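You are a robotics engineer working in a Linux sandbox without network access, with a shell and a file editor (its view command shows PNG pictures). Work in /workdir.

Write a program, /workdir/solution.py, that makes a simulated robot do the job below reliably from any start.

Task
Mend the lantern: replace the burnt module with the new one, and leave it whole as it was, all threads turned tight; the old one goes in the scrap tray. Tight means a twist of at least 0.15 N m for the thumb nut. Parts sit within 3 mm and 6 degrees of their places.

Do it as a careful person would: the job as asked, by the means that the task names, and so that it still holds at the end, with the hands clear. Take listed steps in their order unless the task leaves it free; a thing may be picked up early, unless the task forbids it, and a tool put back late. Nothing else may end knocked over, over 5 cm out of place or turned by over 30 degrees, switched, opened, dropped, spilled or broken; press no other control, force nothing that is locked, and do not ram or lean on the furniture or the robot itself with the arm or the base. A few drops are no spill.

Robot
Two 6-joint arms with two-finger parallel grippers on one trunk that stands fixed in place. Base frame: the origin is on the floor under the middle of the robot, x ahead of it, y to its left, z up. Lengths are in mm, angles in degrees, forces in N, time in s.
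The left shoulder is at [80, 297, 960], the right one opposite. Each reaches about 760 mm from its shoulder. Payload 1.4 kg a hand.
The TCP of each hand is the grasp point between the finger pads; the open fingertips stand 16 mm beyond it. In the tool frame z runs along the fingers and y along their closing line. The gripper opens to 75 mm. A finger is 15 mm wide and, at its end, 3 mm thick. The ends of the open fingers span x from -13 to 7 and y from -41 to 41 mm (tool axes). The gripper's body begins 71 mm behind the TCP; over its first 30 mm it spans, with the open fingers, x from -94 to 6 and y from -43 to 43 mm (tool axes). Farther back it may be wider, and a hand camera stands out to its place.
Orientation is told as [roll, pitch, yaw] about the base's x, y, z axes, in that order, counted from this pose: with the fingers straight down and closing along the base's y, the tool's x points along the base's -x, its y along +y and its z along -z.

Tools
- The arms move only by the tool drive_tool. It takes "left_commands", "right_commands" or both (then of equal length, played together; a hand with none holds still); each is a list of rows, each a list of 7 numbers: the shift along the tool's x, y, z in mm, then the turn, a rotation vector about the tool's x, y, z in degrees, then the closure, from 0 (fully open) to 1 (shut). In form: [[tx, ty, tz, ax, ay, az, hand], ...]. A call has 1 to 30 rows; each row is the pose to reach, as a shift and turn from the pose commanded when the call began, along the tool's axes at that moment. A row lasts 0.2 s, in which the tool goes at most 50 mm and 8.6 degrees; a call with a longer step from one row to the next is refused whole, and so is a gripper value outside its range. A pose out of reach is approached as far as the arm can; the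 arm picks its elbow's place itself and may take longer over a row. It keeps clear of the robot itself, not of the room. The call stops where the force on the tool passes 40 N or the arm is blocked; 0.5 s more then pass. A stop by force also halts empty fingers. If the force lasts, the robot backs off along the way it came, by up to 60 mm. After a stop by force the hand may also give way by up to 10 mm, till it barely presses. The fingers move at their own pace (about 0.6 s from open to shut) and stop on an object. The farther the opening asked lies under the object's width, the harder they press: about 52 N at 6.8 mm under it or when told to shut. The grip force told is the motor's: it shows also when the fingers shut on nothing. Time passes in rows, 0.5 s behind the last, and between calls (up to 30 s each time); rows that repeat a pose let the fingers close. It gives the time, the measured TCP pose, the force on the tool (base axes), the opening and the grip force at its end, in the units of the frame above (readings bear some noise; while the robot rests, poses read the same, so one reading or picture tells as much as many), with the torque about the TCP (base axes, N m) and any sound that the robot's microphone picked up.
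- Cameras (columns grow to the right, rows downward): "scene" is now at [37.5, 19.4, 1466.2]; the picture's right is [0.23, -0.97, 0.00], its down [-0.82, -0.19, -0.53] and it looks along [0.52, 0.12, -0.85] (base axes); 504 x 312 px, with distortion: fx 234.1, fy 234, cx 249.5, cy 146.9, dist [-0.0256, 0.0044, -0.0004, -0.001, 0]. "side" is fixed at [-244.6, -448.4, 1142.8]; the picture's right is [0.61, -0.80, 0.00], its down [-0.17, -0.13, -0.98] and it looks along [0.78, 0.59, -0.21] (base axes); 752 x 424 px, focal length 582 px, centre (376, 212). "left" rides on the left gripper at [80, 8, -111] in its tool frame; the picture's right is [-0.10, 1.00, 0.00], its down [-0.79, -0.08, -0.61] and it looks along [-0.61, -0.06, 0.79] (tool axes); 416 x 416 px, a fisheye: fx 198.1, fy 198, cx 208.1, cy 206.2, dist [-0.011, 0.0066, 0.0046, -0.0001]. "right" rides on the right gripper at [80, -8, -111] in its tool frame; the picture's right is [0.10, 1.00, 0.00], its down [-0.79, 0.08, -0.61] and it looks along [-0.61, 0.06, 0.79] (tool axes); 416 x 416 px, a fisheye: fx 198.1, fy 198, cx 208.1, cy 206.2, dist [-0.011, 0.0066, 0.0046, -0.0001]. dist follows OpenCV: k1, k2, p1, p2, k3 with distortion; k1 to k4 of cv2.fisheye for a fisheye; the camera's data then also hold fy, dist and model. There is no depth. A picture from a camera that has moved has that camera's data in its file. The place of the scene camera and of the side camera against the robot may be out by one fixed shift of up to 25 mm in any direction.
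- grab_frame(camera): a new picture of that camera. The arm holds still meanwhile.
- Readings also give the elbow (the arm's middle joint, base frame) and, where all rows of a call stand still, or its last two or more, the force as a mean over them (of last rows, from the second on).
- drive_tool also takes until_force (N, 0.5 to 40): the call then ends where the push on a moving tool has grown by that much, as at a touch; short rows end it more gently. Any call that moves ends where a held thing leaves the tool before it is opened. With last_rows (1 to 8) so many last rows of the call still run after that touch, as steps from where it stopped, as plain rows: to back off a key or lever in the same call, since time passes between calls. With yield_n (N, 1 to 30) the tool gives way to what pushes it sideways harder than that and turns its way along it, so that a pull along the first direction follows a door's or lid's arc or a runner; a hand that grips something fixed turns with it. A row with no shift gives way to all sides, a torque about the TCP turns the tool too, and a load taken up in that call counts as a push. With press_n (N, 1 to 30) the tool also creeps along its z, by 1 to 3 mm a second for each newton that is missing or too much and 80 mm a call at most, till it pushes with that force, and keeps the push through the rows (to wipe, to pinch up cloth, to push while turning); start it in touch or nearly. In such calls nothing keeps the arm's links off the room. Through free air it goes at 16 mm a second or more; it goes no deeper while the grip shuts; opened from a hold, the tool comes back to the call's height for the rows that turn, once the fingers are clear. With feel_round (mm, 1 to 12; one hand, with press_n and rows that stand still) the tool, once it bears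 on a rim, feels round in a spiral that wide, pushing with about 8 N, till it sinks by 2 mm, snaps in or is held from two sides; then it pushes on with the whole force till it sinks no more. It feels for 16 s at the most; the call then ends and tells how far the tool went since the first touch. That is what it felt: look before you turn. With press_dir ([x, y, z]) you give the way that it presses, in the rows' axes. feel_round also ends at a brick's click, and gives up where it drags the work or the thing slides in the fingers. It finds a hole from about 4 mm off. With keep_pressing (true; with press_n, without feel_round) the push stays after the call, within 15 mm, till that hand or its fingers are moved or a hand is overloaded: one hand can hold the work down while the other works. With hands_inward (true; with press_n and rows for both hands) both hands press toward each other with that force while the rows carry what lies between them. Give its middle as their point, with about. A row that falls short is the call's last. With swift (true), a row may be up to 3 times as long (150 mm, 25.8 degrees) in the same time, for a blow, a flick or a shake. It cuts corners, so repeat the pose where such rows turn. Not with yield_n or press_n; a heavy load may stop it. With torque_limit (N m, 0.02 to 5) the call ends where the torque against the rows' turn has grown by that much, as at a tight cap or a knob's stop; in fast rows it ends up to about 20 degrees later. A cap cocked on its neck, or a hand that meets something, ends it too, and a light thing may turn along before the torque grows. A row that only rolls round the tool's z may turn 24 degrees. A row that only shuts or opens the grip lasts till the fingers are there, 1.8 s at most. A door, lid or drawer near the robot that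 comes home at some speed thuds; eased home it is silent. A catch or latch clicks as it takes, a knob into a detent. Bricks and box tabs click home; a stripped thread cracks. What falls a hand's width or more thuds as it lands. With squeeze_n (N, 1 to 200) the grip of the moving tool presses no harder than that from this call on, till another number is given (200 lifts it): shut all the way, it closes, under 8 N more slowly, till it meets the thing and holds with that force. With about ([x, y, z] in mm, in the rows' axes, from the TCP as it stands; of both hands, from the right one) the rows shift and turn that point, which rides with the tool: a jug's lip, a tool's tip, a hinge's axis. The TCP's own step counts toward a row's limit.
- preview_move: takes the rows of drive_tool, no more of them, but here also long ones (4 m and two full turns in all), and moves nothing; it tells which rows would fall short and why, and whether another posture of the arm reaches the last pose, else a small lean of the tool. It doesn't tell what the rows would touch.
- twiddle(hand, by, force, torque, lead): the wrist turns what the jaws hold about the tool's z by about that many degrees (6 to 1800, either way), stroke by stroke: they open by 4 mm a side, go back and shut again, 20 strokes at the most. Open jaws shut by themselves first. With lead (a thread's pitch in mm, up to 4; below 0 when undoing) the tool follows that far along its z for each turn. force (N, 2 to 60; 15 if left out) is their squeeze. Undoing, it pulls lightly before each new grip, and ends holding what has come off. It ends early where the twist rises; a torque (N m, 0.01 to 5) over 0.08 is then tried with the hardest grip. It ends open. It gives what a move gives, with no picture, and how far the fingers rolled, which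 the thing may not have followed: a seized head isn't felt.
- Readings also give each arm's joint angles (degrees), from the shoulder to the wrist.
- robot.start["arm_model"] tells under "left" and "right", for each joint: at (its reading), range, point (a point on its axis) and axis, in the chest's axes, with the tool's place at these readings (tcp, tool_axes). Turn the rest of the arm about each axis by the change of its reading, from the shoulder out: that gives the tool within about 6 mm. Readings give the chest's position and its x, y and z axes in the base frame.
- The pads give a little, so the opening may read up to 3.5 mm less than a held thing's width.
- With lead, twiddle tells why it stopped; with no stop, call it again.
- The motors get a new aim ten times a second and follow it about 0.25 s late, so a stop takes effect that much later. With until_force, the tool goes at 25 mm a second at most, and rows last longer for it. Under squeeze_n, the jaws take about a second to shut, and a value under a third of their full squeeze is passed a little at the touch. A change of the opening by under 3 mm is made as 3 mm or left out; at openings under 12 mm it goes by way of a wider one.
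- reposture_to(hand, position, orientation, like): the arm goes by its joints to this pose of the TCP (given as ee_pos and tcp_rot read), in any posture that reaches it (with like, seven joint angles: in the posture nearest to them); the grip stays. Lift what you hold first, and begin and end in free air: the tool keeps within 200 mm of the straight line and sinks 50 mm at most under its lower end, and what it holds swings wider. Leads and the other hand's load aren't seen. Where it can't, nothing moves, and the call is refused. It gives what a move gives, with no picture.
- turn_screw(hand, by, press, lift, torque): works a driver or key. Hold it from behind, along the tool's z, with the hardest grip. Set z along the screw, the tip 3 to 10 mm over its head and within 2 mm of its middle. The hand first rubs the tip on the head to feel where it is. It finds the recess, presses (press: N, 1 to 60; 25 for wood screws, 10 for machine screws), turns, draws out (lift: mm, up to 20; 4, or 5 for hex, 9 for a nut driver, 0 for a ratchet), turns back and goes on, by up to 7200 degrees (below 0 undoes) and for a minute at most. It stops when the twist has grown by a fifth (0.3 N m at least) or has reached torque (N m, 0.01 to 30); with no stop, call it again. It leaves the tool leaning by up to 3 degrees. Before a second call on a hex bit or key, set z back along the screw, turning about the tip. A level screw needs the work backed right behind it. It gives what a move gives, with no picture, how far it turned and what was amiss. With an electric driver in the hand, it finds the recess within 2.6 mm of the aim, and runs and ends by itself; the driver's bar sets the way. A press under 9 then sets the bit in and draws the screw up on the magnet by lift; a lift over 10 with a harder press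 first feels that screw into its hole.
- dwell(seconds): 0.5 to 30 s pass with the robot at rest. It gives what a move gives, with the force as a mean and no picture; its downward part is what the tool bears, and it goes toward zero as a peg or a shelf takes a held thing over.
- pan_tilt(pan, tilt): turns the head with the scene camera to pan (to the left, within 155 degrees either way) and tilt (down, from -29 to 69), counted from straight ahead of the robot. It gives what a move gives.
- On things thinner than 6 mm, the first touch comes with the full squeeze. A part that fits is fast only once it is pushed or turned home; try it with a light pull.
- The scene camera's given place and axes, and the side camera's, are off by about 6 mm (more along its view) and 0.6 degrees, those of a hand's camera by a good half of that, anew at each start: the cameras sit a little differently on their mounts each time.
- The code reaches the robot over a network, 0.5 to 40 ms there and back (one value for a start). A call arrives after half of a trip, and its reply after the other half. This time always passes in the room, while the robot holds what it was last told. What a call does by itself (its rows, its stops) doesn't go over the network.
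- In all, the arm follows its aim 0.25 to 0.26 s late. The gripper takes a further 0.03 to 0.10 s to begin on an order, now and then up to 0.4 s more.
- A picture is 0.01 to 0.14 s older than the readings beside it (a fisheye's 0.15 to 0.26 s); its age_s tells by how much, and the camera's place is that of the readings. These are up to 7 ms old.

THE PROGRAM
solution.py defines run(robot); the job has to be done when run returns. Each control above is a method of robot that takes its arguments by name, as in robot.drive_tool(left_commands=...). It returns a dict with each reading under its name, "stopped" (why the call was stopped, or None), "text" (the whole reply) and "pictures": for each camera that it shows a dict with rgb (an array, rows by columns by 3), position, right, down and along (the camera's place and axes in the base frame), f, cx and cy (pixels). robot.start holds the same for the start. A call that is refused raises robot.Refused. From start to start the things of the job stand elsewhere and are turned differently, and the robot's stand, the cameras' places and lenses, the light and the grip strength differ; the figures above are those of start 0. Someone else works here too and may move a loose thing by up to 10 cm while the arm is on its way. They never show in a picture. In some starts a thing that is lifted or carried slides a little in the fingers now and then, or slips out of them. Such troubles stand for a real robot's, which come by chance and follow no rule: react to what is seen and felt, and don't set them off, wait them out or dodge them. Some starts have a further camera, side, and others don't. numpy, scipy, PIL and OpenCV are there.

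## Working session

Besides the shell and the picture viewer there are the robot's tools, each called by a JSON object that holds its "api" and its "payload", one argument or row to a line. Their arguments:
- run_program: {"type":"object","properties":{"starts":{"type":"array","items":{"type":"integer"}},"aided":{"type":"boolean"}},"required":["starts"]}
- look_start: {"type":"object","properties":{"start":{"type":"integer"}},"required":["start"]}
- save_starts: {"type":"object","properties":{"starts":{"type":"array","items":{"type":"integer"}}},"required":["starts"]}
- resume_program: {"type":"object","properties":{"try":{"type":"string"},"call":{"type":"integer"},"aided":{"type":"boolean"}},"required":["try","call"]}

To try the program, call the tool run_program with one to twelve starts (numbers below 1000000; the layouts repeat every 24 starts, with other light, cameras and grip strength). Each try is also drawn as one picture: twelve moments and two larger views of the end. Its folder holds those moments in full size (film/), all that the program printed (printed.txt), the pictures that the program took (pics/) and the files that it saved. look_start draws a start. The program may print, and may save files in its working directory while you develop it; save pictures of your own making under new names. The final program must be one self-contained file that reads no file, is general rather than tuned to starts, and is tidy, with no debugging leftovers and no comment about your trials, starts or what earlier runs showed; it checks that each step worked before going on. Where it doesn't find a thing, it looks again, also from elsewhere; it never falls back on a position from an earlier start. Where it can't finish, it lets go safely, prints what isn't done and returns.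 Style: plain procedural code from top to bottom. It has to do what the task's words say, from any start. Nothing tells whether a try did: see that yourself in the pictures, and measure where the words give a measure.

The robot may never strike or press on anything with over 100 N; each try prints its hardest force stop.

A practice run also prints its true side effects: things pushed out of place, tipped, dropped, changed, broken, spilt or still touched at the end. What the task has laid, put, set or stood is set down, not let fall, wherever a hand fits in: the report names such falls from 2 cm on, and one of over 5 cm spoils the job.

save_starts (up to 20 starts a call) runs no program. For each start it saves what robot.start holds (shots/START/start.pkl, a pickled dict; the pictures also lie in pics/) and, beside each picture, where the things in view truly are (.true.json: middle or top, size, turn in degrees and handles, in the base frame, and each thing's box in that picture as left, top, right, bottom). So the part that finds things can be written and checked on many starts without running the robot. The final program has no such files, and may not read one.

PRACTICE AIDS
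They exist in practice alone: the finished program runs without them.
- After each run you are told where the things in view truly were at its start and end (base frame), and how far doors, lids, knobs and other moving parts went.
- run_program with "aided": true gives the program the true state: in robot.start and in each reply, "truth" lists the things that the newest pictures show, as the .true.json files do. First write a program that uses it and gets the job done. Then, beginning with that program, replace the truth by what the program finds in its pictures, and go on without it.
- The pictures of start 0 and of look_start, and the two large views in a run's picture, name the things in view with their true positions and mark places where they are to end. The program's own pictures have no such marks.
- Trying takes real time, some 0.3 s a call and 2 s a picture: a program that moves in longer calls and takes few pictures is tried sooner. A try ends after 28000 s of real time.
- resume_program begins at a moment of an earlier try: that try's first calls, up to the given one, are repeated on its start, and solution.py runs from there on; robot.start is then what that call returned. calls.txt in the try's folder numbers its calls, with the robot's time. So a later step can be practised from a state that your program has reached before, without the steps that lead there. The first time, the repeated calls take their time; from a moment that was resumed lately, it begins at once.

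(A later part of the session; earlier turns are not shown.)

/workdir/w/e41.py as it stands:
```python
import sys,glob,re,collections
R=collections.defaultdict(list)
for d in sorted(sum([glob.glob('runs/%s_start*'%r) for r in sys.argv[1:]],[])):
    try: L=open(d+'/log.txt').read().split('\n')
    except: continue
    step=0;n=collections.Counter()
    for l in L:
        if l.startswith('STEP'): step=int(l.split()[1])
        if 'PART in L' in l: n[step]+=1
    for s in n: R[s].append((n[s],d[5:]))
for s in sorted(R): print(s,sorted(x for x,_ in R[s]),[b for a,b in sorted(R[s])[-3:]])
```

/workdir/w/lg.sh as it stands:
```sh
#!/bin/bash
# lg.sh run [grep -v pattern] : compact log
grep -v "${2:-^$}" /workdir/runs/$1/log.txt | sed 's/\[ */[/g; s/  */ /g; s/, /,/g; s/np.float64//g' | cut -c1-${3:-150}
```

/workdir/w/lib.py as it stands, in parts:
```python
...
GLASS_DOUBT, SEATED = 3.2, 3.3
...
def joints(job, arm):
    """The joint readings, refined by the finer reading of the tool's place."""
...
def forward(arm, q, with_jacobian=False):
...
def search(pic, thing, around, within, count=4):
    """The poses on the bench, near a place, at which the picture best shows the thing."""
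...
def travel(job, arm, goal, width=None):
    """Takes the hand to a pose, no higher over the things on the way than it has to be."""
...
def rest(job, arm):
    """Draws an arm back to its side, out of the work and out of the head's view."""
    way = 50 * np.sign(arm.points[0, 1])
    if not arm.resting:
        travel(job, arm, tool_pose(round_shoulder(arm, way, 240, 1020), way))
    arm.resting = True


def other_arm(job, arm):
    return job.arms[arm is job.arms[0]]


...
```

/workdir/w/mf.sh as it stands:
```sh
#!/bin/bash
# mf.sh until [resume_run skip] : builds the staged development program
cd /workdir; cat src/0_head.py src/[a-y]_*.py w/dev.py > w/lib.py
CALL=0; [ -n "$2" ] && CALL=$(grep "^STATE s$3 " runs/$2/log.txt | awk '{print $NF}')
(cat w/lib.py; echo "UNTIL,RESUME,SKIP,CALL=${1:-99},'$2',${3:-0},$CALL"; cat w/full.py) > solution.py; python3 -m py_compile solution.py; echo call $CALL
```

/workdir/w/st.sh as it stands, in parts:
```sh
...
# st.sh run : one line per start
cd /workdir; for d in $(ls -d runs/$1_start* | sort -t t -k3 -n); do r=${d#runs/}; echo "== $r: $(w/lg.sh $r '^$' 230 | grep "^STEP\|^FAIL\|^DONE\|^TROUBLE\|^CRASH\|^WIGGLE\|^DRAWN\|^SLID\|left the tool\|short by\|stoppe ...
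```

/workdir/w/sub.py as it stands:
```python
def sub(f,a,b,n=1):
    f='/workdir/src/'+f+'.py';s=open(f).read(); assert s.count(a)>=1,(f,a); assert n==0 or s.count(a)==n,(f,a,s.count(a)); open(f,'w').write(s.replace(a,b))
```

```bash
cd /workdir; cat > w/e46.py <<'E'
import glob,re,sys,numpy as np
rows=[]
for f in sorted(glob.glob('runs/0[4-9]*/log.txt')):
    t=open(f).read()
    m=re.search(r'^STEP 11.*?(?=^STEP 12|\Z)',t,re.S|re.M)
    if not m: continue
    out=[]
    L=m.group(0).splitlines()
    for i,l in enumerate(L):
        if 'HELD' in l and 'globe' in l:
            sup=int(re.search(r'sup (\d+)',l).group(1))
            dx=np.array(re.search(r'dx \[(.*?)\]',l).group(1).split(),float)
            at=np.array(re.search(r'at \[(.*?)\]',l).group(1).split(),float)
            foot=dx[0]+54*np.radians(dx[4])
            tt=''
            for k in L[i+1:i+4]:
                if 'NOW globe' in k: tt=re.search(r' t(\d+)',k).group(1); break
            out.append(f'{sup:3d} {foot:5.1f} {dx[2]:4.1f} a{dx[4]:4.1f} t{tt:1}')
    print(f[5:-8].ljust(13),len(out),' | '.join(out[:4]))
E
python3 w/e46.py
```

```text
044_start26   6  85  -0.2  0.1 a-0.3 t  |  43   2.1 -1.0 a 1.1 t  |  39   1.4 -0.8 a 0.6 t  |  27   0.0 -0.0 a-0.1 t 
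044_start33   6  66  -0.8  0.6 a-0.6 t  |  50   1.9 -0.0 a-1.1 t  |  30  -2.4  1.2 a-4.0 t  |   6   0.7  0.5 a-0.0 t 
046_start38   6  78  -1.1 -0.3 a-0.6 t  |  47   0.0 -0.7 a 0.1 t  |  42   1.6 -1.0 a 1.1 t  |  25  -0.2 -0.1 a 0.0 t 
046_start39   6  63  -1.2  0.7 a-0.8 t  |  39   0.2  0.1 a-0.0 t  |  40   1.6 -0.0 a 0.9 t  |  23   0.1  0.1 a-0.1 t 
046_start41   6  65  -0.5  0.1 a-0.6 t  |  42   2.1 -0.5 a 1.2 t  |  39   1.0 -0.3 a 0.4 t  |  24   0.1  0.1 a-0.1 t 
046_start42   6  64  -0.4  0.0 a-0.4 t  |  41   1.8 -0.4 a 1.1 t  |  45   2.1 -0.9 a 1.1 t  |  28   0.0  0.0 a-0.1 t 
046_start43   6  68  -0.4 -0.1 a-0.3 t  |  72  -0.3  0.3 a-0.1 t  |  69   0.6 -0.3 a 0.4 t  |  62  -0.3  0.0 a-0.2 t 
046_start44   6  78  -0.8  0.2 a-0.5 t  |  37   2.4 -2.1 a 1.1 t  |  35   1.4 -1.1 a 0.6 t  |  27  -0.1 -0.1 a-0.1 t 
046_start45   6  65  -0.5 -0.1 a-0.5 t  |  61  -0.0 -0.1 a-0.1 t  |  57  -2.8  1.1 a-1.9 t  |  53  -0.2 -0.1 a-0.2 t 
046_start46   6  60  -1.6  0.6 a-1.0 t  |  64  -1.2  0.1 a-0.9 t  |  63   1.5 -0.9 a 0.7 t  |  44   0.0 -0.0 a-0.1 t 
046_start47   6  57  -1.1  0.1 a-0.7 t  |  33   2.8  1.6 a 2.7 t  |  24   1.0  0.1 a 0.8 t  |  19  -0.0 -0.0 a 0.0 t 
046_start57   6  66  -1.4  0.6 a-0.8 t  |  48  -0.6 -0.7 a-0.7 t  |  44   1.0 -0.8 a 0.5 t  |  33  -0.1 -0.1 a-0.1 t 
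046_start61   9  63  -0.8  0.3 a-0.6 t  |  54  -0.1 -3.2 a-1.3 t  |  48  -3.1  4.0 a-0.9 t  |  44   0.2  0.1 a 0.2 t 
047_start40   6  84  -0.8  0.3 a-0.6 t  |  43   2.4 -1.4 a 1.2 t  |  42   2.1 -0.9 a 1.1 t  |  28   0.0 -0.0 a-0.1 t 
047_start45   6  85  -0.3  0.1 a-0.1 t  |  58   0.5 -0.3 a 0.4 t  |  51   1.4 -0.8 a 0.8 t  |  44  -0.1 -0.1 a-0.0 t 
047_start47   6  70  -0.5  0.4 a-0.3 t  |  37   2.8  1.1 a 2.5 t  |  21   0.9 -0.0 a 0.5 t  |  18   0.1  0.1 a-0.1 t 
047_start65   6  76  -0.3  0.3 a-0.1 t  |  71   0.3 -0.0 a 0.2 t  |  71   1.4 -0.5 a 0.8 t  |  57  -0.1  0.1 a-0.1 t 
047_start66   6  59  -0.3 -0.3 a-0.3 t  |  73  -0.3  0.2 a-0.2 t  |  67  -1.6  0.8 a-0.9 t  |  60  -0.2  0.0 a-0.2 t 
047_start70   6  78  -0.4  0.2 a-0.4 t  |  40   0.4 -2.3 a-0.7 t  |  46  -2.8  1.1 a-1.9 t  |  46   0.0  0.0 a-0.0 t 
047_start71   6  43  -0.7  0.2 a-0.8 t  |  30   2.1  1.3 a 1.6 t  |  25   1.2  0.2 a 0.6 t  |  20   0.1  0.2 a-0.2 t 
047_start89   6  78  -0.6  0.4 a-0.4 t  |  42   1.0 -0.1 a 0.6 t  |  44   2.0 -0.7 a 1.1 t  |  30   0.2  0.0 a 0.0 t 
047_start90   6  62  -0.2 -0.2 a-0.4 t  |  72  -0.1  0.1 a-0.2 t  |  65   0.6 -0.3 a 0.2 t  |  59  -0.3  0.1 a-0.4 t 
047_start94   6  61  -1.4  0.0 a-1.2 t  |  43  -0.8 -2.0 a-1.4 t  |  52  -0.1 -0.5 a-0.4 t  |  53  -0.1 -0.0 a-0.2 t 
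048_start100  6  81  -0.4  0.2 a-0.4 t  |  50   0.3 -0.2 a 0.0 t  |  39  -4.1  1.3 a-2.9 t  |  33   0.0 -0.0 a-0.1 t 
048_start101  6  79  -0.7  0.3 a-0.4 t  |  49  -0.7 -0.4 a-0.7 t  |  43  -1.0  0.2 a-0.8 t  |  35  -0.0 -0.0 a-0.1 t 
048_start102  6  84  -0.3  0.1 a-0.3 t  |  42   0.4 -0.9 a-0.1 t  |  53   2.4 -0.9 a 1.4 t  |  35   0.1  0.1 a-0.0 t 
048_start103  6  83  -0.6  0.1 a-0.3 t  |  44  -0.3 -1.9 a-0.8 t  |  45   2.0 -1.9 a 0.9 t  |  26  -0.2 -0.2 a-0.1 t 
048_start104  6  74  -0.2  0.0 a-0.3 t  |  38   1.6 -0.6 a 0.9 t  |  33   1.2 -0.3 a 0.5 t  |  26   0.1  0.1 a-0.1 t 
048_start106  6  68  -1.0  0.5 a-0.6 t  |  40   1.1 -0.3 a 0.6 t  |  38   1.0 -0.3 a 0.5 t  |  32   0.0  0.0 a-0.1 t 
048_start65   6  68  -2.1 -0.5 a-0.9 t  |  69   0.1 -0.2 a-1.4 t  |  68   1.4 -0.9 a-0.7 t  |  43   0.2  0.3 a-0.7 t 
048_start95   6  68  -0.7  0.1 a-0.6 t  |  58  -0.4  0.0 a-0.3 t  |  70   1.6 -0.9 a 0.9 t  |  54  -0.2  0.0 a-0.2 t 
048_start96   7  80  -0.4  0.1 a-0.5 t  |  40   1.0 -1.1 a 0.1 t  |  24  -0.5  0.7 a-2.7 t  |  20   4.7 -2.0 a 0.6 t 
048_start97   6  62  -0.7  0.1 a-0.6 t  |  52  -0.1  0.3 a-0.0 t  |  47   2.2 -0.8 a 1.2 t  |  28   0.1  0.0 a-0.0 t 
048_start98   6  65  -1.5  0.1 a-0.8 t  |  44  -0.2 -0.1 a 0.1 t  |  52   1.5 -1.1 a 0.9 t  |  26  -0.2 -0.2 a 0.0 t 
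048_start99   6  80  -0.6 -0.1 a-0.3 t  |  71   0.1 -0.4 a 0.1 t  |  71   0.8 -0.8 a 0.4 t  |  59  -0.2 -0.1 a-0.1 t 
060_start263  6  78  -1.4  0.5 a-0.9 t  |  33   0.3 -0.2 a 0.2 t  |  32   1.1  0.1 a 0.8 t  |  30  -0.0  0.0 a-0.0 t 
061_start263  6  82  -1.0  0.2 a-0.6 t  |  40   1.9  0.9 a 1.8 t  |  32   1.0  0.1 a 0.8 t  |  23  -0.0 -0.0 a-0.0 t 
068_start100  6  77  -0.7  0.4 a-0.5 t  |  51   0.5 -0.0 a 0.2 t  |  54   1.6 -0.7 a 0.7 t  |  33   0.1  0.1 a-0.1 t 
068_start106  6  73  -0.5  0.3 a-0.4 t  |  36   0.8 -0.4 a 0.3 t  |  37   1.1 -0.4 a 0.5 t  |  20   0.1  0.1 a-0.1 t 
068_start245  6  80  -0.4  0.3 a-0.5 t  |  39   0.7  0.1 a 0.2 t  |  26  -2.6  0.3 a-2.4 t  |  25   0.2  0.1 a-0.1 t 
068_start284  6  87  -0.8  0.4 a-0.6 t  |  38  -0.0 -0.3 a-0.2 t  |  36   1.3 -0.4 a 0.8 t  |  22   0.1  0.0 a-0.0 t 
068_start47   6  67  -1.5  0.5 a-1.0 t  |  36   2.5  0.7 a 2.1 t  |  29   1.2  0.1 a 0.9 t  |  21   0.0  0.0 a-0.0 t 
068_start61   6  76  -0.9  0.3 a-0.5 t  |  52  -2.4  0.6 a-1.6 t  |  54  -2.6  1.0 a-1.6 t  |  45  -0.1 -0.0 a-0.1 t 
071_start300  6  63  -0.9 -0.1 a-0.6 t  |  46   1.8 -1.2 a 1.1 t  |  34   0.4 -0.2 a 0.3 t  |  24  -0.1 -0.1 a-0.0 t 
075_start100  0 
075_start106  42  75  -1.6  0.2 a-1.0 t  |  38  -4.3 -0.6 a-5.1 t  |  30  -1.9 -1.5 a-3.4 t  |  34  -3.5 -1.7 a-4.8 t 
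075_start300  6  81  -0.6  0.1 a-0.4 t  |  40   2.6 -2.1 a 1.3 t  |  44   2.3 -1.2 a 1.4 t  |  25  -0.1 -0.1 a-0.1 t 
075_start45   6  68  -0.4 -0.3 a-0.5 t  |  54   0.3 -0.6 a-0.0 t  |  57  -2.7  0.9 a-1.8 t  |  53  -0.1 -0.0 a-0.1 t 
075_start46   6  53  -1.6  0.1 a-1.1 t  |  65  -1.0 -0.1 a-0.8 t  |  54   1.1 -0.9 a 0.4 t  |  47  -0.1 -0.1 a-0.2 t 
075_start47   6  72  -2.4  1.1 a-1.4 t  |  32   1.0 -0.1 a 0.7 t  |  23   0.4 -0.0 a 0.2 t  |  22   0.0  0.0 a-0.0 t 
075_start65   6  64  -1.1  0.1 a-0.6 t  |  64  -0.8  0.0 a-0.5 t  |  73   0.6 -0.6 a 0.4 t  |  59  -0.1 -0.1 a-0.0 t 
075_start70   6  66  -2.4 -0.2 a-1.5 t  |  49  -1.4 -1.2 a-1.1 t  |  49   0.8 -1.6 a 0.4 t  |  47  -0.5 -0.5 a-0.2 t 
```

```bash
cd /workdir; w/lg.sh 075_start106 '^$' 200 | sed -n '/^ \. 366 /,/^ \. 413 /p' | grep "SEE\|SEARCH\| \. " | cut -c1-150 | sed 's/dq.*->/->/; s/ F \[.*//' ; echo; w/lg.sh 075_start100 '^$' 200 | sed -n '/^STEP 11/,$p' | cut -c1-250 | sed 's/dq.*->/->/; s/ F \[[^ ]* [^ ]*//' | head -60
```

```text
 . 366 t 596.1 7 l [334.8 287.7 944.7] -2.7
 SEARCH globe [(0.45,array([394.,285.]),0.09)]
 SEE 367 globe rms 0.19 sup 26 / 81 -> [396.7 286.6] 141.8
 . 368 t 598.5 9 l [212.9 482.7 1020.5] 49.3
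 SEARCH globe [(0.43,array([410.,282.]),0.06),(0.25,array([710.,303.]),0.09)]
 . 371 t 602.2 10 l [368.2 281.9 945.6] -2.0
 SEARCH globe [(0.37,array([397.,289.]),0.08)]
 SEE 372 globe rms 0.13 sup 19 / 86 -> [397.1 287. ] 179.6
 . 373 t 605.1 11 l [651.7 301.1 876.7] -0.1
 SEARCH globe []
 . 375 t 609.4 18 l [212.8 484.4 1021.8] 50.1
 SEARCH globe [(0.37,array([411.,282.]),0.05),(0.26,array([704.,318.]),0.08)]
 . 378 t 613.5 10 l [367.8 283.1 944.5] -2.8
 SEARCH globe [(0.38,array([397.,286.]),0.09)]
 SEE 379 globe rms 0.13 sup 20 / 87 -> [396.4 286.5] 180.3
 . 380 t 616.1 10 l [644.7 316. 877.7] 1.5
 SEARCH globe []
 . 382 t 620.2 17 l [214.8 483.6 1020.7] 50.0
 SEARCH globe [(0.51,array([411.,268.]),0.07),(0.27,array([454.,304.]),0.04),(0.25,array([711.,304.]),0.1)]
 . 385 t 624.6 10 l [368. 271.5 945.4] -5.5
 SEARCH globe [(0.41,array([397.,289.]),0.08)]
 SEE 386 globe rms 0.15 sup 23 / 87 -> [397. 288.] 180.6
 . 387 t 626.3 5 l [456.1 303. 874.7] 0.5
 SEARCH globe [(0.38,array([400.,286.]),0.09)]
 SEE 388 globe rms 0.19 sup 26 / 130 -> [399. 287.9] 180.3
 . 389 t 628.6 8 l [651. 303.2 876. ] 0.2
 SEARCH globe []
 . 391 t 631.5 11 l [395.1 455.7 958.1] 24.9
 SEARCH globe [(0.31,array([396.,284.]),0.08)]
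 . 393 t 633.6 7 l [352.8 286.5 946. ] -2.6
 SEARCH globe [(0.4,array([396.,288.]),0.09)]
 SEE 394 globe rms 0.13 sup 21 / 83 -> [397. 286.7] 178.6
 . 395 t 635.3 5 l [417.2 205.5 959.8] -14.8
 SEARCH globe []
 . 397 t 638.0 9 l [270.5 -5.5 957.4] -55.4
 SEARCH globe []
 . 399 t 643.1 21 l [212.7 486.4 1020.7] 49.3
 . 400 t 645.2 8 r [396.4 -457.1 958.7] -25.2
 SEARCH globe [(0.25,array([733.,-123.]),0.09)]
 . 402 t 648.7 14 r [616.6 -154.6 870.9] 14.5
 SEARCH globe []
 . 404 t 651.0 8 r [416.2 -202.9 957.8] 15.1
 SEARCH globe [(0.51,array([399.,458.]),0.09),(0.48,array([394.,273.]),0.05),(0.43,array([394.,335.]),0.04),(0.35,array([537.,463.]),0.09),(0.25,array
 . 406 t 654.3 12 r [212.9 -485.9 1022.1] -49.4
 . 407 t 656.6 9 l [401.1 458.1 874.6] 25.1
 SEARCH globe []
 . 409 t 658.8 8 l [350.4 276. 944.1] -4.6
 SEARCH globe [(0.47,array([395.,286.]),0.09)]
 SEE 410 globe rms 0.16 sup 25 / 85 -> [396.5 286.7] 180.3
 . 411 t 660.5 5 l [394.4 335.5 873.4] 5.5
 SEARCH globe [(0.58,array([396.,286.]),0.09)]
 SEE 412 globe rms 0.2 sup 45 / 112 -> [395.7 286.8] 181.0
 . 413 t 663.0 8 l [396.2 286.6 854.8] 20.0

STEP 11 refit ['globe'] t 463.9
 GRIP globe left 0.0 (array([0.,0.,54.]),-180,0)
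 . 263 t 469.1 23 l [256.2 41.7 856.4] -86.7 o 75.0 0.1 
 SEE 264 globe rms 0.0 sup 0 / 125 -> [257.2 43.4] 93.2
 SEARCH globe [(0.34,array([221.,-19.]),0.08)]
 SEE 264 globe rms 0.39 sup 25 / 100 -> [218.4 -16.5] 91.9
 . 265 t 475.9 30 l [225.8 477.7 1014.6] 45.3 o 75.0 0.1 
 . 266 t 476.9 2 l [213.7 483.8 1020.3] 50.1 o 75.0 0.0 
 SEARCH globe []
 SEARCH globe [(0.24,array([440.,497.]),0.15)]
 . 271 t 482.2 10 l [439.3 495.3 875.7] 27.1 o 75.0 0.1 
 SEARCH globe []
 . 273 t 484.9 10 l [213.4 483.5 1021. ] 49.9 o 75.0 0.1 
 SEARCH globe [(0.23,array([554.,197.]),0.11)]
 . 276 t 490.8 17 l [539.6 197.6 874.3] -12.3 o 75.0 0.2 
 SEARCH globe []
 . 278 t 493.6 11 l [394.4 458. 960. ] 25.1 o 75.0 0.1 
 SEARCH globe []
 . 280 t 496.2 9 l [416.9 200.9 958.2] -15.1 o 75.0 0.2 
 SEARCH globe [(0.32,array([202.,-36.]),0.07)]
 . 282 t 499.8 13 l [211.2 484.3 1021.9] 49.7 o 75.0 0.1 
 . 283 t 505.7 27 r [182.1 -73.6 943.1] 62.4 o 75.0 0.1 
 SEARCH globe [(0.61,array([225.,-47.]),0.08)]
 SEE 284 globe rms 0.26 sup 33 / 86 -> [221.7 -50.5] 180.0
 . 285 t 510.7 22 l [293.8 19.6 963.6] -50.3 o 74.6 0.0 ['left hand out of reach,approached as far as the arm can: row 21 (row 21: the arm would meet the other arm;
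TROUBLE Refused('it found no way there; nothing moved') [('refit',1403),('fetch',1278),('pick_up',1223),('grasp',1198),('in_sight',1188),('locate',1074),('views',1049),('travel',856),('follow',319),('
 NOW n base 380,144,804 -104 t0 f740; module 380,144,812 76 t0 f792; lector 379,143,811 -105 t0 f803; globe 211,-39,772 -87 t0 f740; n hood 370,362,756 -23 t0 f740; mb nut 331,284,747 25 t0 f740; mb n
 . 286 t 511.9 3 l [293.8 19.6 963.5] -50.3 o 74.8 0.2 
 . 287 t 512.8 2 l [293.9 19.5 963.6] -50.4 o 74.8 0.0 
 . 288 t 513.9 3 r [176.5 -81.1 944.4] 62.4 o 75.0 0.0 
 . 289 t 514.9 2 r [174.4 -84.3 945.4] 62.5 o 75.0 0.1 
 . 290 t 515.9 27 r [187.6 -95.4 948.3] 58.8 o 75.0 0.0 ['right hand out of reach,approached as far as the arm can: row 2 (row 2: the arm would meet the other arm;
TROUBLE Refused('it found no way there; nothing moved') [('seek_dropped',1701),('inspect',1055),('rest',875),('travel',856),('follow',319),('steer',313),('send',268),('command_anew',276),('call',67),(
 NOW n base 380,144,804 -104 t0 f740; module 380,144,812 76 t0 f792; lector 379,143,811 -105 t0 f803; globe 211,-39,772 -87 t0 f740; n hood 370,362,756 -23 t0 f740; mb nut 331,284,747 25 t0 f740; mb n
 . 291 t 517.0 3 l [291. 16.4 963.5] -51.0 o 75.0 0.0 
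 . 292 t 517.8 2 l [291. 16.3 963.5] -51.0 o 75.0 0.1 ['left hand out of reach,approached as far as the arm can: row 1 (row 1: the arm would meet the other arm; sho
TROUBLE Refused('it found no way there; nothing moved') [('free_hands',1721),('rise_to',1164),('rise',1159),('move',353),('follow',319),('steer',313),('send',268),('command_anew',276),('call',67),('_a
 NOW n base 380,144,804 -104 t0 f740; module 380,144,812 76 t0 f792; lector 379,143,811 -105 t0 f803; globe 211,-39,772 -87 t0 f740; n hood 370,362,756 -23 t0 f740; mb nut 331,284,747 25 t0 f740; mb n
 . 293 t 518.9 3 l [291. 16.3 963.5] -51.0 o 75.0 0.0 
 . 294 t 519.9 2 l [290.6 15.9 963.7] -51.0 o 75.0 0.1 
 . 295 t 521.0 3 r [187.3 -96.2 948.9] 58.7 o 75.0 0.0 
 . 296 t 521.9 2 r [187.1 -96.3 949.2] 58.8 o 75.0 0.1 
 . 297 t 522.7 26 r [189.2 -99.8 950.4] 57.8 o 75.0 0.0 ['right hand out of reach,approached as far as the arm can: row 1 (row 1: the arm would meet the other arm; 
TROUBLE Refused('it found no way there; nothing moved') [('seek_dropped',1701),('inspect',1055),('rest',875),('travel',856),('follow',319),('steer',313),('send',268),('command_anew',276),('call',67),(
 NOW n base 380,144,804 -104 t0 f740; module 380,144,812 76 t0 f792; lector 379,143,811 -105 t0 f803; globe 211,-39,772 -87 t0 f740; n hood 370,362,756 -23 t0 f740; mb nut 331,284,747 25 t0 f740; mb n
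 . 298 t 523.9 3 l [291. 15.4 963.6] -51.1 o 75.0 0.1 
 . 299 t 524.8 2 l [290.9 15.1 963.2] -51.1 o 75.0 0.3 
 . 300 t 525.9 3 r [189.3 -99.8 950.6] 57.8 o 75.0 0.0 
 . 301 t 526.9 2 r [189.4 -99.7 950.6] 57.8 o 75.0 0.1 
 . 302 t 531.4 20 l [211.3 481. 1018.1] 49.3 o 75.0 0.0 
 . 303 t 537.2 26 r [211.4 -483.5 1016.4] -51.5 o 75.0 0.0 
FAIL 537.2 ['the globe is not in its place','the hood is not in its place','the thumb nut is not in its place','the thumb nut is not in its place','the lantern is not back where it stood']
```

```bash
cd /workdir; grep -h "short by" runs/075_start100/log.txt | sed 's/.*o [0-9.]* [0-9.]* //' | cut -c1-700; grep -l "short by" runs/*/log.txt; cat w/full.py; cat w/sub.py
```

```text
['left hand out of reach, approached as far as the arm can: row 21 (row 21: the arm would meet the other arm; short by 24.0 mm and 4.0 degrees)']
['right hand out of reach, approached as far as the arm can: row 2 (row 2: the arm would meet the other arm; short by 18.0 mm and 4.0 degrees)']
['left hand out of reach, approached as far as the arm can: row 1 (row 1: the arm would meet the other arm; short by 5.0 mm and 1.0 degrees)']
['right hand out of reach, approached as far as the arm can: row 1 (row 1: the arm would meet the other arm; short by 15.0 mm and 3.0 degrees)']
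runs/039_start5/log.txt
runs/045_start0/log.txt
runs/046_start47/log.txt
runs/047_start47/log.txt
runs/048_start103/log.txt
runs/050_start104/log.txt
runs/061_start263/log.txt
runs/063_start263/log.txt
runs/075_start100/log.txt
import traceback
_persist=persist;_ST=[0];_begin=begin;_run=run;_J=[None]
def troubled(job,e):
    say("TROUBLE",repr(e),[(f.name,f.lineno) for f in traceback.extract_tb(e.__traceback__)][1:]);nowall(job)
def persist(job,step,*a):
    _ST[0]+=1
    if _ST[0]<=SKIP: return
    if _ST[0]>UNTIL: raise KeyboardInterrupt
    say('STEP',_ST[0],step.__name__,[getattr(x,'name',getattr(x,'__name__','')) for x in a],'t',job.reading.get('t'))
    _persist(job,step,*a);nowall(job);save_state(job,'s%d'%_ST[0])
def begin(robot):
    if RESUME:
        job=load_state(robot,RESUME,'s%d'%SKIP);_LOG[1]=CALL;job.reading=dict(job.reading,**{k:v for k,v in robot.start.items() if k!='pictures'})
    else: job=_begin(robot)
    _J[0]=job;return job
def run(robot):
    try: _run(robot);say('FAIL' if left_undone(_J[0]) else 'DONE',_J[0].reading['t'],left_undone(_J[0]))
    except KeyboardInterrupt: say('UNTIL')
    except Exception as e: say("CRASH",repr(e),[(f.name,f.lineno) for f in traceback.extract_tb(e.__traceback__)][4:]);print('CRASH step',_ST[0],repr(e)[:150])
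def sub(f,a,b,n=1):
    f='/workdir/src/'+f+'.py';s=open(f).read(); assert s.count(a)>=1,(f,a); assert n==0 or s.count(a)==n,(f,a,s.count(a)); open(f,'w').write(s.replace(a,b))
```

```bash
cd /workdir; python3 w/e42.py 075 2>&1 | tail -40 | cut -c1-200; echo; python3 w/e41.py 075 2>&1 | tail -30 | cut -c1-200; cat w/e42.py
```

```text
075_start106 13 24 held [-1.1 -0.1 21.1] z est/true [(133.9, 135), (126.4, 127), (125.5, 127), (127.0, 128)] xy [-46.7   0.3]
075_start106 14 5 held [-0.5 -0.2 21.9] z est/true [(134.3, 136), (125.3, 127), (120.1, 122)] xy [46.9 -1.1]
075_start300 13 5 held [ 0.3  0.  20.1] z est/true [(134.2, 134), (124.9, 125), (121.8, 122)] xy [-46.2   0.2]
075_start300 14 5 held [-1.2 -0.  20.8] z est/true [(133.9, 133), (124.2, 124), (121.7, 122)] xy [47.2  0.3]
075_start45 13 5 held [-0.9 -0.  20.4] z est/true [(134.1, 135), (124.9, 126), (121.3, 122)] xy [-47.7  -0.6]
075_start45 14 5 held [-0.2  0.1 21. ] z est/true [(133.9, 134), (124.7, 124), (121.7, 122)] xy [46.6 -0.8]
075_start46 13 5 held [ 0.4  0.1 25.1] z est/true [(134.3, 131), (125.0, 122), (124.7, 122)] xy [-47.9   0.6]
075_start46 14 5 held [-2.3  0.1 18. ] z est/true [(133.9, 133), (124.2, 123), (122.7, 122)] xy [46.6 -0.2]
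075_start47 13 5 held [-0.3 -0.1 20.4] z est/true [(136.9, 136), (125.1, 124), (122.3, 122)] xy [-47.2  -0.6]
075_start47 14 5 held [-1.4 -0.  20.3] z est/true [(133.5, 133), (123.7, 123), (122.4, 122)] xy [46.6 -0.5]
075_start65 13 5 held [-0.3 -0.  20.6] z est/true [(133.2, 132), (125.5, 124), (123.2, 122)] xy [-47.    0.1]
075_start65 14 5 held [-0.9 -0.  18.8] z est/true [(134.4, 133), (122.8, 122), (122.7, 122)] xy [46.  -0.6]
075_start70 13 12 held [-0.9 -0.2 21.7] z est/true [(135.4, 136), (126.7, 127), (126.5, 127), (126.2, 126)] xy [-47.7  -0.3]
075_start70 14 5 held [-0.9  0.  20.2] z est/true [(134.5, 135), (124.1, 124), (121.8, 122)] xy [46.5 -0.9]

9 [5, 5, 5, 5, 5, 5, 6, 11] ['075_start70', '075_start47', '075_start100']
10 [5, 5, 5, 5, 5, 5, 5, 5] ['075_start47', '075_start65', '075_start70']
11 [5, 5, 5, 5, 5, 5, 38] ['075_start65', '075_start70', '075_start106']
12 [5, 5, 5, 5, 6, 6, 9] ['075_start46', '075_start47', '075_start106']
13 [5, 5, 5, 5, 5, 12, 24] ['075_start65', '075_start70', '075_start106']
14 [5, 5, 5, 5, 5, 5, 5] ['075_start47', '075_start65', '075_start70']
import sys,glob,re,numpy as np
np.set_printoptions(precision=1,suppress=True,linewidth=200)
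num=lambda s:[float(x) for x in re.findall(r'-?\d+\.?\d*',s)]
for d in sorted(sum([glob.glob('runs/%s_start*'%r) for r in sys.argv[1:]],[])):
    try: L=open(d+'/log.txt').read().split('\n')
    except: continue
    step=0;rows={};base=None;held=None
    for i,l in enumerate(L):
        if l.startswith('STEP'): step=int(l.split()[1])
        m=re.search(r'n base (-?\d+),(-?\d+),\d+ (-?\d+)',l)
        if m and step==12: base=[float(x) for x in m.groups()]
        if 'HELD' in l: held=num(l.split(' at ')[1])[:3]
        if 'PART in L' in l and step in(13,14):
            p=num(l.split('yaw')[0]);f=[int(x) for x in re.findall(r' f(\d+);',L[i+1])]
            rows.setdefault(step,[]).append((p,held,[x-740 for x in f]))
    for s,r in rows.items():
        print(d[5:],s,len(r),'held',np.array(r[2][1]),'z est/true',[(round(p[2],1),max(f) if f else None) for p,h,f in r[2:6]], 'xy',np.array(r[3][0][:2]))
```

```bash
cd /workdir; w/lg.sh 075_start106 '^$' 200 | sed -n '/^STEP 12/,/^STEP 14/p' | awk '/^STEP 13/{p=1} p||/NOW n base/' | grep -v "^ SEE" | sed 's/ F \[[^ ]* [^ ]*//; s/rms [0-9.]* //; s/dx \[[^]]*\]//; s/yaw.*//' | cut -c1-150 | awk '/^ \./{printf "\n%s",$0;next}{printf " |%s",$0}' | cut -c1-260 | head -60; sed -n '/def pressed/,+3p' src/*.py
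```

```text
 | NOW n base 383,172,804 -96 t0 f740; module 382,172,812 84 t0 f792; lector 382,171,811 -93 t0 f803; globe 383,172,818 -126 t0 f786; n hood 384,172,860 |STEP 13 screw_on ['thumb nut'] t 748.0 | GRIP thumb nut left 0.0 (array([0.,0.,20.]),0,0)
 . 484 t 753.0 22 l [419. 299.1 807.1] 6.4 o 44.0 0.1 
 . 486 t 755.1 8 l [429.8 311.6 779.7] 6.8 o 44.0 0.1 
 . 488 t 757.1 7 l [431.6 311.2 761.6] 6.7 o 44.0 0.1 
 . 490 t 758.5 3 l [429.4 311.4 760.5] 6.7 o 22.7 53.7 
 . 491 t 760.0 5 l [430.7 311.4 771.2] 6.7 o 22.7 54.8 
 . 492 t 761.0 2 l [428.6 311.1 777.5] 6.7 o 22.7 54.5  | HELD 493 thumb nut sup 17 / 42  at [-1.2 -0.1 21.1] tilt 0.2
 . 494 t 765.5 20 l [363.6 131.2 905.5] 77.0 o 22.7 54.3  | HELD 495 thumb nut sup 22 / 42  at [-1.2 -0.1 21.1] tilt 0.2 | PART in L [-42.13 -6.15 145.15]  | NOW mb nut 354,41,747 -28 t0 f740; mb nut 384,128,894 40 t1 f886;
 . 496 t 766.5 2 l [356.3 128.3 905.3] 76.0 o 22.7 53.7  | HELD 497 thumb nut sup 19 / 42  at [-1.1 -0.1 21.1] tilt 0.2 | PART in L [-44.91 2.1 143.74]  | NOW mb nut 354,41,747 -28 t0 f740; mb nut 376,126,893 39 t1 f885;
 . 498 t 768.5 7 l [359. 124.9 894.3] 76.9 o 22.7 53.8  | HELD 499 thumb nut sup 21 / 42  at [-1.1 -0.1 21.1] tilt 0.2 | PART in L [-47.89 -1.18 133.89]  | NOW mb nut 354,41,747 -28 t0 f740; mb nut 379,122,883 40 t1 f875;
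 . 500 t 770.9 9 l [358.3 125.8 887.2] 76.9 o 22.7 53.8  | HELD 501 thumb nut sup 22 / 42  at [-1.1 -0.1 21.1] tilt 0.2 | PART in L [-46.73 0.3 126.41]  | NOW mb nut 354,41,747 -28 t0 f740; mb nut 378,124,875 40 t1 f867;
 . 502 t 773.3 9 l [359. 126.2 886.8] 77.4 o 22.7 53.8  | HELD 503 thumb nut sup 22 / 42  at [-1.1 -0.1 21.1] tilt 0.2 | PART in L [-45.76 0.43 125.5 ]  | NOW mb nut 354,41,747 -28 t0 f740; mb nut 378,125,874 40 t1 f867;
 . 504 t 775.7 9 l [359.4 124.3 888. ] 77.8 o 22.7 54.1  | HELD 505 thumb nut sup 22 / 42  at [-1.1 -0.1 21.1] tilt 0.2 | PART in L [-47.56 -0.01 126.98]  | NOW mb nut 354,41,747 -28 t0 f740; mb nut 378,123,876 41 t1 f868;
 . 506 t 778.0 9 l [359.3 125.9 887.1] 77.9 o 22.7 54.2  | HELD 507 thumb nut sup 22 / 42  at [-1.1 -0.1 21.1] tilt 0.2 | PART in L [-45.94 0.48 126. ]  | NOW mb nut 354,41,747 -28 t0 f740; mb nut 378,124,875 41 t1 f867;
 . 508 t 779.2 3 l [357.7 126.5 899.7] 77.9 o 22.7 53.9 
 . 509 t 780.2 2 l [359.3 125.5 906. ] 77.4 o 22.7 53.7  | HELD 510 thumb nut sup 20 / 42  at [-1.2 -0.1 21.2] tilt 0.2 | PART in L [-46.38 0.3 144.11]  | NOW mb nut 354,41,747 -28 t0 f740; mb nut 378,124,893 40 t1 f885;
 . 511 t 782.1 7 l [357.7 125.6 893.6] 77.2 o 22.7 54.3  | HELD 512 thumb nut sup 19 / 42  at [-1.2 -0.1 21.2] tilt 0.2 | PART in L [-46.17 1.42 132.88]  | NOW mb nut 354,41,747 -28 t0 f740; mb nut 377,124,882 40 t1 f874;
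 . 513 t 784.5 9 l [359.2 124.1 887.6] 77.3 o 22.7 54.3  | HELD 514 thumb nut sup 22 / 42  at [-1.2 -0.1 21.2] tilt 0.2 | PART in L [-47.87 -0.3 126.85]  | NOW mb nut 354,41,747 -28 t0 f740; mb nut 378,122,876 40 t1 f868;
 . 515 t 786.9 9 l [360. 125.8 887.5] 77.4 o 22.7 53.7  | HELD 516 thumb nut sup 22 / 42  at [-1.2 -0.1 21.2] tilt 0.2 | PART in L [-45.87 -0.56 126.17]  | NOW mb nut 354,41,747 -28 t0 f740; mb nut 379,124,875 40 t1 f867;
 . 517 t 789.3 9 l [358. 124.7 887.9] 77.1 o 22.7 54.0  | HELD 518 thumb nut sup 22 / 42  at [-1.2 -0.1 21.2] tilt 0.2 | PART in L [-47.62 1.16 126.77]  | NOW mb nut 354,41,747 -28 t0 f740; mb nut 377,123,876 40 t1 f868;
 . 519 t 791.7 9 l [360.6 124.7 888. ] 77.7 o 22.7 53.7  | HELD 520 thumb nut sup 22 / 42  at [-1.2 -0.1 21.2] tilt 0.2 | PART in L [-47.19 -1.1 126.95]  | NOW mb nut 354,41,747 -28 t0 f740; mb nut 379,123,876 41 t1 f868;
 . 521 t 794.1 9 l [359.3 126.3 886.9] 77.5 o 22.7 54.1  | HELD 522 thumb nut sup 22 / 42  at [-1.2 -0.1 21.2] tilt 0.2 | PART in L [-45.57 0.27 125.54]  | NOW mb nut 354,41,747 -28 t0 f740; mb nut 378,125,874 40 t1 f867;
 . 523 t 795.3 3 l [358.1 126.7 899.1] 77.6 o 22.7 54.2 
 . 524 t 796.2 2 l [359.6 125.2 905.4] 77.9 o 22.7 53.9  | HELD 525 thumb nut sup 20 / 42  at [-1.2 -0.1 21.2] tilt 0.2 | PART in L [-46.63 -0.56 143.31]  | NOW mb nut 354,41,747 -28 t0 f740; mb nut 379,123,892 41 t1 f884;
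 . 526 t 798.2 7 l [358.9 124.9 897. ] 76.8 o 22.7 53.7  | HELD 527 thumb nut sup 20 / 42  at [-1.2 -0. 21.3] tilt 0.2 | PART in L [-46.89 -0.09 136.33]  | NOW mb nut 354,41,747 -28 t0 f740; mb nut 378,123,885 40 t1 f878;
 . 528 t 800.6 9 l [358.3 123.9 887.7] 76.9 o 22.7 54.0  | HELD 529 thumb nut sup 22 / 42  at [-1.2 -0.1 21.2] tilt 0.2 | PART in L [-47.62 0.49 126.71]  | NOW mb nut 354,41,747 -28 t0 f740; mb nut 378,122,876 40 t1 f868;
 . 530 t 803.0 9 l [360.3 124.2 888.1] 77.5 o 22.7 53.9  | HELD 531 thumb nut sup 22 / 42  at [-1.2 -0.1 21.2] tilt 0.2 | PART in L [-47.19 -0.89 127.05]  | NOW mb nut 354,41,747 -28 t0 f740; mb nut 379,123,876 40 t1 f868;
 . 532 t 805.3 9 l [358.7 125.4 887.2] 77.8 o 22.7 53.6  | HELD 533 thumb nut sup 22 / 42  at [-1.2 -0.1 21.2] tilt 0.2 | PART in L [-46.12 0.71 125.96]  | NOW mb nut 354,41,747 -28 t0 f740; mb nut 378,124,875 41 t1 f867;
 . 534 t 807.8 9 l [360.2 122.6 888.1] 77.2 o 22.7 54.1  | HELD 535 thumb nut sup 22 / 42  at [-1.2 -0. 21.2] tilt 0.2 | PART in L [-49.03 -0.91 127. ]  | NOW mb nut 354,41,747 -28 t0 f740; mb nut 379,121,876 40 t1 f868;
 . 536 t 808.9 3 l [358.5 123.3 900.4] 77.2 o 22.4 53.7 
 . 537 t 809.9 2 l [359. 125.7 905.3] 77.3 o 22.4 54.2  | HELD 538 thumb nut sup 20 / 42  at [-1.2 -0.1 21.2] tilt 0.2 | PART in L [-46.54 0.9 143.16]  | NOW mb nut 354,41,747 -28 t0 f740; mb nut 377,124,892 40 t1 f884;
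 . 539 t 811.9 7 l [359.1 125.4 895. ] 77.3 o 22.4 53.6  | HELD 540 thumb nut sup 20 / 42  at [-1.2 -0.1 21.2] tilt 0.2 | PART in L [-46.03 -0.66 134.17]  | NOW mb nut 354,41,747 -28 t0 f740; mb nut 379,124,883 41 t1 f876;
 . 541 t 814.2 9 l [358.5 126.3 886.4] 77.1 o 22.4 53.6  | HELD 542 thumb nut sup 22 / 42  at [-1.2 -0.1 21.2] tilt 0.2 | PART in L [-45.35 0.31 125.31]  | NOW mb nut 354,41,747 -28 t0 f740; mb nut 378,125,874 40 t1 f866;
 . 543 t 815.5 3 l [357.8 126.8 881.6] 77.2 o 22.4 53.5  | HELD 544 thumb nut sup 22 / 42  at [-1.2 -0.1 21.2] tilt 0.2 | PART in L [-44.82 0.55 120.51]  | NOW mb nut 354,41,747 -28 t0 f740; mb nut 378,125,869 42 t0 f862;
 . 545 t 819.2 15 l [361. 129.1 882.1] -135.7 o 22.4 53.0  | REL base [382.0,172.0] -96.0 0 hood [844.0,875.0] 0 nuts [([378.0,125.0],-74.0,861.0)]
 . 546 t 822.7 15 l [358.8 123.3 881.1] 75.7 o 44.3 0.1 
 . 548 t 826.3 15 l [361. 132. 880.] -135.4 o 21.3 42.2  | REL base [381.0,171.0] -96.0 0 hood [844.0,876.0] 0 nuts [([377.0,124.0],74.0,861.0)]
 . 549 t 829.8 15 l [356.1 126.2 879.4] 75.7 o 44.3 0.2 
 . 551 t 833.4 15 l [358.5 131.8 880.7] -135.8 o 22.4 53.8  | REL base [381.0,172.0] -96.0 0 hood [844.0,875.0] 0 nuts [([376.0,125.0],-139.0,860.0)]
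 . 552 t 837.0 15 l [355.3 126.5 879.8] 75.9 o 44.6 0.0 
 . 554 t 840.5 15 l [356.9 131.6 880.2] -135.7 o 22.7 53.8  | REL base [380.0,171.0] -97.0 0 hood [844.0,875.0] 0 nuts [([374.0,125.0],12.0,860.0)]
 . 555 t 844.1 15 l [354. 126.3 878.8] 75.5 o 43.7 0.2 
 . 557 t 847.7 15 l [355. 130.4 878.7] -136.1 o 21.3 47.7  | REL base [379.0,171.0] -98.0 0 hood [844.0,876.0] 0 nuts [([372.0,124.0],163.0,859.0)]
 . 558 t 851.2 15 l [353.3 125.8 879.3] 75.8 o 44.3 0.1 
 . 560 t 854.8 15 l [354.8 130. 879.3] -136.3 o 22.4 53.5  | REL base [380.0,169.0] -101.0 0 hood [844.0,875.0] 0 nuts [([372.0,123.0],-48.0,858.0)]
 . 561 t 858.3 15 l [351.4 126.1 878.5] 75.5 o 44.3 0.0 
 . 563 t 861.9 15 l [353.4 129. 878.7] -136.3 o 22.7 54.4  | REL base [381.0,168.0] -103.0 0 hood [844.0,875.0] 0 nuts [([371.0,122.0],102.0,858.0)]
 . 564 t 865.4 15 l [350.7 125.4 877.6] 75.1 o 43.7 0.1 
 . 566 t 869.0 15 l [352.4 127.7 878.2] -136.9 o 21.9 53.2  | REL base [382.0,166.0] -105.0 0 hood [844.0,875.0] 0 nuts [([370.0,121.0],-107.0,857.0)]
 . 567 t 872.6 15 l [349. 123.9 877.2] 74.7 o 44.0 0.0 
 . 569 t 876.1 15 l [350.9 128. 877.5] -136.9 o 21.6 52.1  | REL base [381.0,166.0] -106.0 0 hood [844.0,875.0] 0 nuts [([369.0,121.0],39.0,857.0)]
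 . 570 t 879.7 15 l [347.4 123.9 875.6] 74.7 o 44.6 0.0 
 . 572 t 883.3 15 l [350.5 126.9 876. ] -137.0 o 22.7 53.5  | REL base [382.0,164.0] -108.0 0 hood [844.0,875.0] 0 nuts [([368.0,120.0],-171.0,856.0)]
 . 573 t 886.8 15 l [346.5 124.1 875.5] 74.5 o 43.5 0.1 
 . 575 t 888.0 3 l [345.8 124.3 909.5] 74.4 o 43.5 0.1  | NOW n base 382,164,804 -108 t0 f740; module 382,164,812 72 t0 f792; lector 382,163,811 -104 t0 f803; globe 382,164,818 -138 t0 f786; n hood 382,164,8 |STATE s13 after call 575 |STEP 14 screw_on ['thumb 
```

```bash
cd /workdir/w; cat > ed.py <<'E'
from sub import sub
sub('e_plan','''    for arm in job.arms:
        rest(job, other_arm(job, arm))
        for way in np.array([25, -15, -55]) * np.sign(arm.points[0, 1]):
            travel(''','''    for arm in job.arms:
        for way in np.array([25, -15, -55]) * np.sign(arm.points[0, 1]):
            rest(job, other_arm(job, arm))
            travel(''')
sub('b_arm','''    arm.command = forward(arm, joints(job, arm))
    job.reading = job.robot.reposture_to(hand=arm.side, position=job.reading[arm.side + "_ee_pos"],
                                         orientation=job.reading[arm.side + "_tcp_rot"],
                                         like=job.reading[arm.side + "_joint angles"])
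''','''    reached = forward(arm, joints(job, arm))
    job.reading = job.robot.reposture_to(hand=arm.side, position=job.reading[arm.side + "_ee_pos"],
                                         orientation=job.reading[arm.side + "_tcp_rot"],
                                         like=job.reading[arm.side + "_joint angles"])
    arm.command = reached
''')
sub('d_see','''    if fit.support < thing.enough * (0.5 if arm.load else 1):
''','''    faint = arm.load or (thing is job.globe and np.linalg.norm(fit.T[:3, 3]) > GLASS_RANGE)
    if fit.support < thing.enough * (0.5 if faint else 1):
''')
sub('0_head','GLASS_DOUBT, SEATED = 3.2, 3.3','GLASS_DOUBT, GLASS_RANGE, SEATED = 3.5, 280.0, 3.3')
sub('d_see','''    """Finds how the load sits between the fingers; slip is how far (mm, degrees) it is likely to have shifted."""
''','''    """Finds how the load sits between the fingers; slip is how far (mm, degrees) it is likely to have shifted.

    The clear globe shows poorly, least of all close over the lantern, so only a plain shift of it on its way counts.
    """
''')
sub('d_see','''    if fit.support >= part.enough / 2 and (part is not job.globe or np.linalg.norm(fit.x[:3]) > GLASS_DOUBT):
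''','''    plain = slip >= 1 and np.linalg.norm((arm.mount @ fit.T - part.held)[:3, 3]) > GLASS_DOUBT
    if fit.support >= part.enough / 2 and (plain or part is not job.globe):
''')
sub('f_handle','''    radius = min(dip * (0.1 * (dip > 3) if keyed else 0.3 * (dip > 1)), 1.5)
''','''    radius = min(0.1 * dip, 1.5) * (dip > 3) if keyed else 0.65 * np.sqrt(max(dip - 1, 0))
''')
E
python3 ed.py; cd ..; w/mf.sh 99 075_start100 10
```

```text
call 262
```

{"api": "resume_program", "payload": {
  "try": "075_start100",
  "call": 262,
  "aided": true
}}

```text
start 100: the program ran to its end; ended at 1124 s after 435 calls; force stops 0; side effects: none; picture: runs/076_start100/film.png
truly, at the start (base frame, mm): lantern base middle [391.0, 114.0, 804.0], turned -54.0 degrees; new module middle [506.0, 78.0, 760.0], turned 95.0 degrees; cone reflector middle [391.0, 114.0, 811.0], turned -54.0 degrees; lantern globe middle [391.0, 114.0, 818.0], turned -54.0 degrees; lantern hood middle [391.0, 114.0, 860.0], turned -54.0 degrees; thumb nut middle [364.0, 153.0, 863.0], turned -54.0 degrees; thumb nut middle [419.0, 76.0, 863.0], turned -54.0 degrees; burnt module middle [391.0, 114.0, 812.0], turned -54.0 degrees; scrap tray top [353.0, -60.0, 744.0], turned -178.0 degrees; scrap tray middle [353.0, -60.0, 753.0], turned -178.0 degrees; wide reflector middle [375.0, 560.0, 751.0], turned -90.0 degrees; round lens middle [285.0, 570.0, 745.0], turned -90.0 degrees; torch bezel middle [465.0, 540.0, 750.0], turned -90.0 degrees
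truly, at the end (base frame, mm): lantern base middle [394.0, 108.0, 804.0], turned -52.0 degrees; new module middle [394.0, 108.0, 812.0], turned 127.0 degrees; cone reflector middle [395.0, 108.0, 811.0], turned -45.0 degrees; lantern globe middle [393.0, 108.0, 818.0], turned -140.0 degrees; lantern hood middle [393.0, 108.0, 860.0], turned -53.0 degrees; thumb nut middle [365.0, 146.0, 863.0], turned -33.0 degrees; thumb nut middle [422.0, 71.0, 863.0], turned -51.0 degrees; burnt module middle [354.0, -58.0, 764.0], turned -53.0 degrees; scrap tray top [353.0, -60.0, 744.0], turned -178.0 degrees; round lens middle [285.0, 570.0, 745.0], turned -90.0 degrees; wide reflector middle [375.0, 560.0, 751.0], turned -90.0 degrees; torch bezel middle [465.0, 540.0, 750.0], turned -90.0 degrees; torch head middle [445.0, 640.0, 761.0], turned -90.0 degrees
Trouble: it found no way there; nothing moved.
Trouble: the arm was stopped on its way.
Trouble: the arm was stopped on its way.
The lantern is mended.
```

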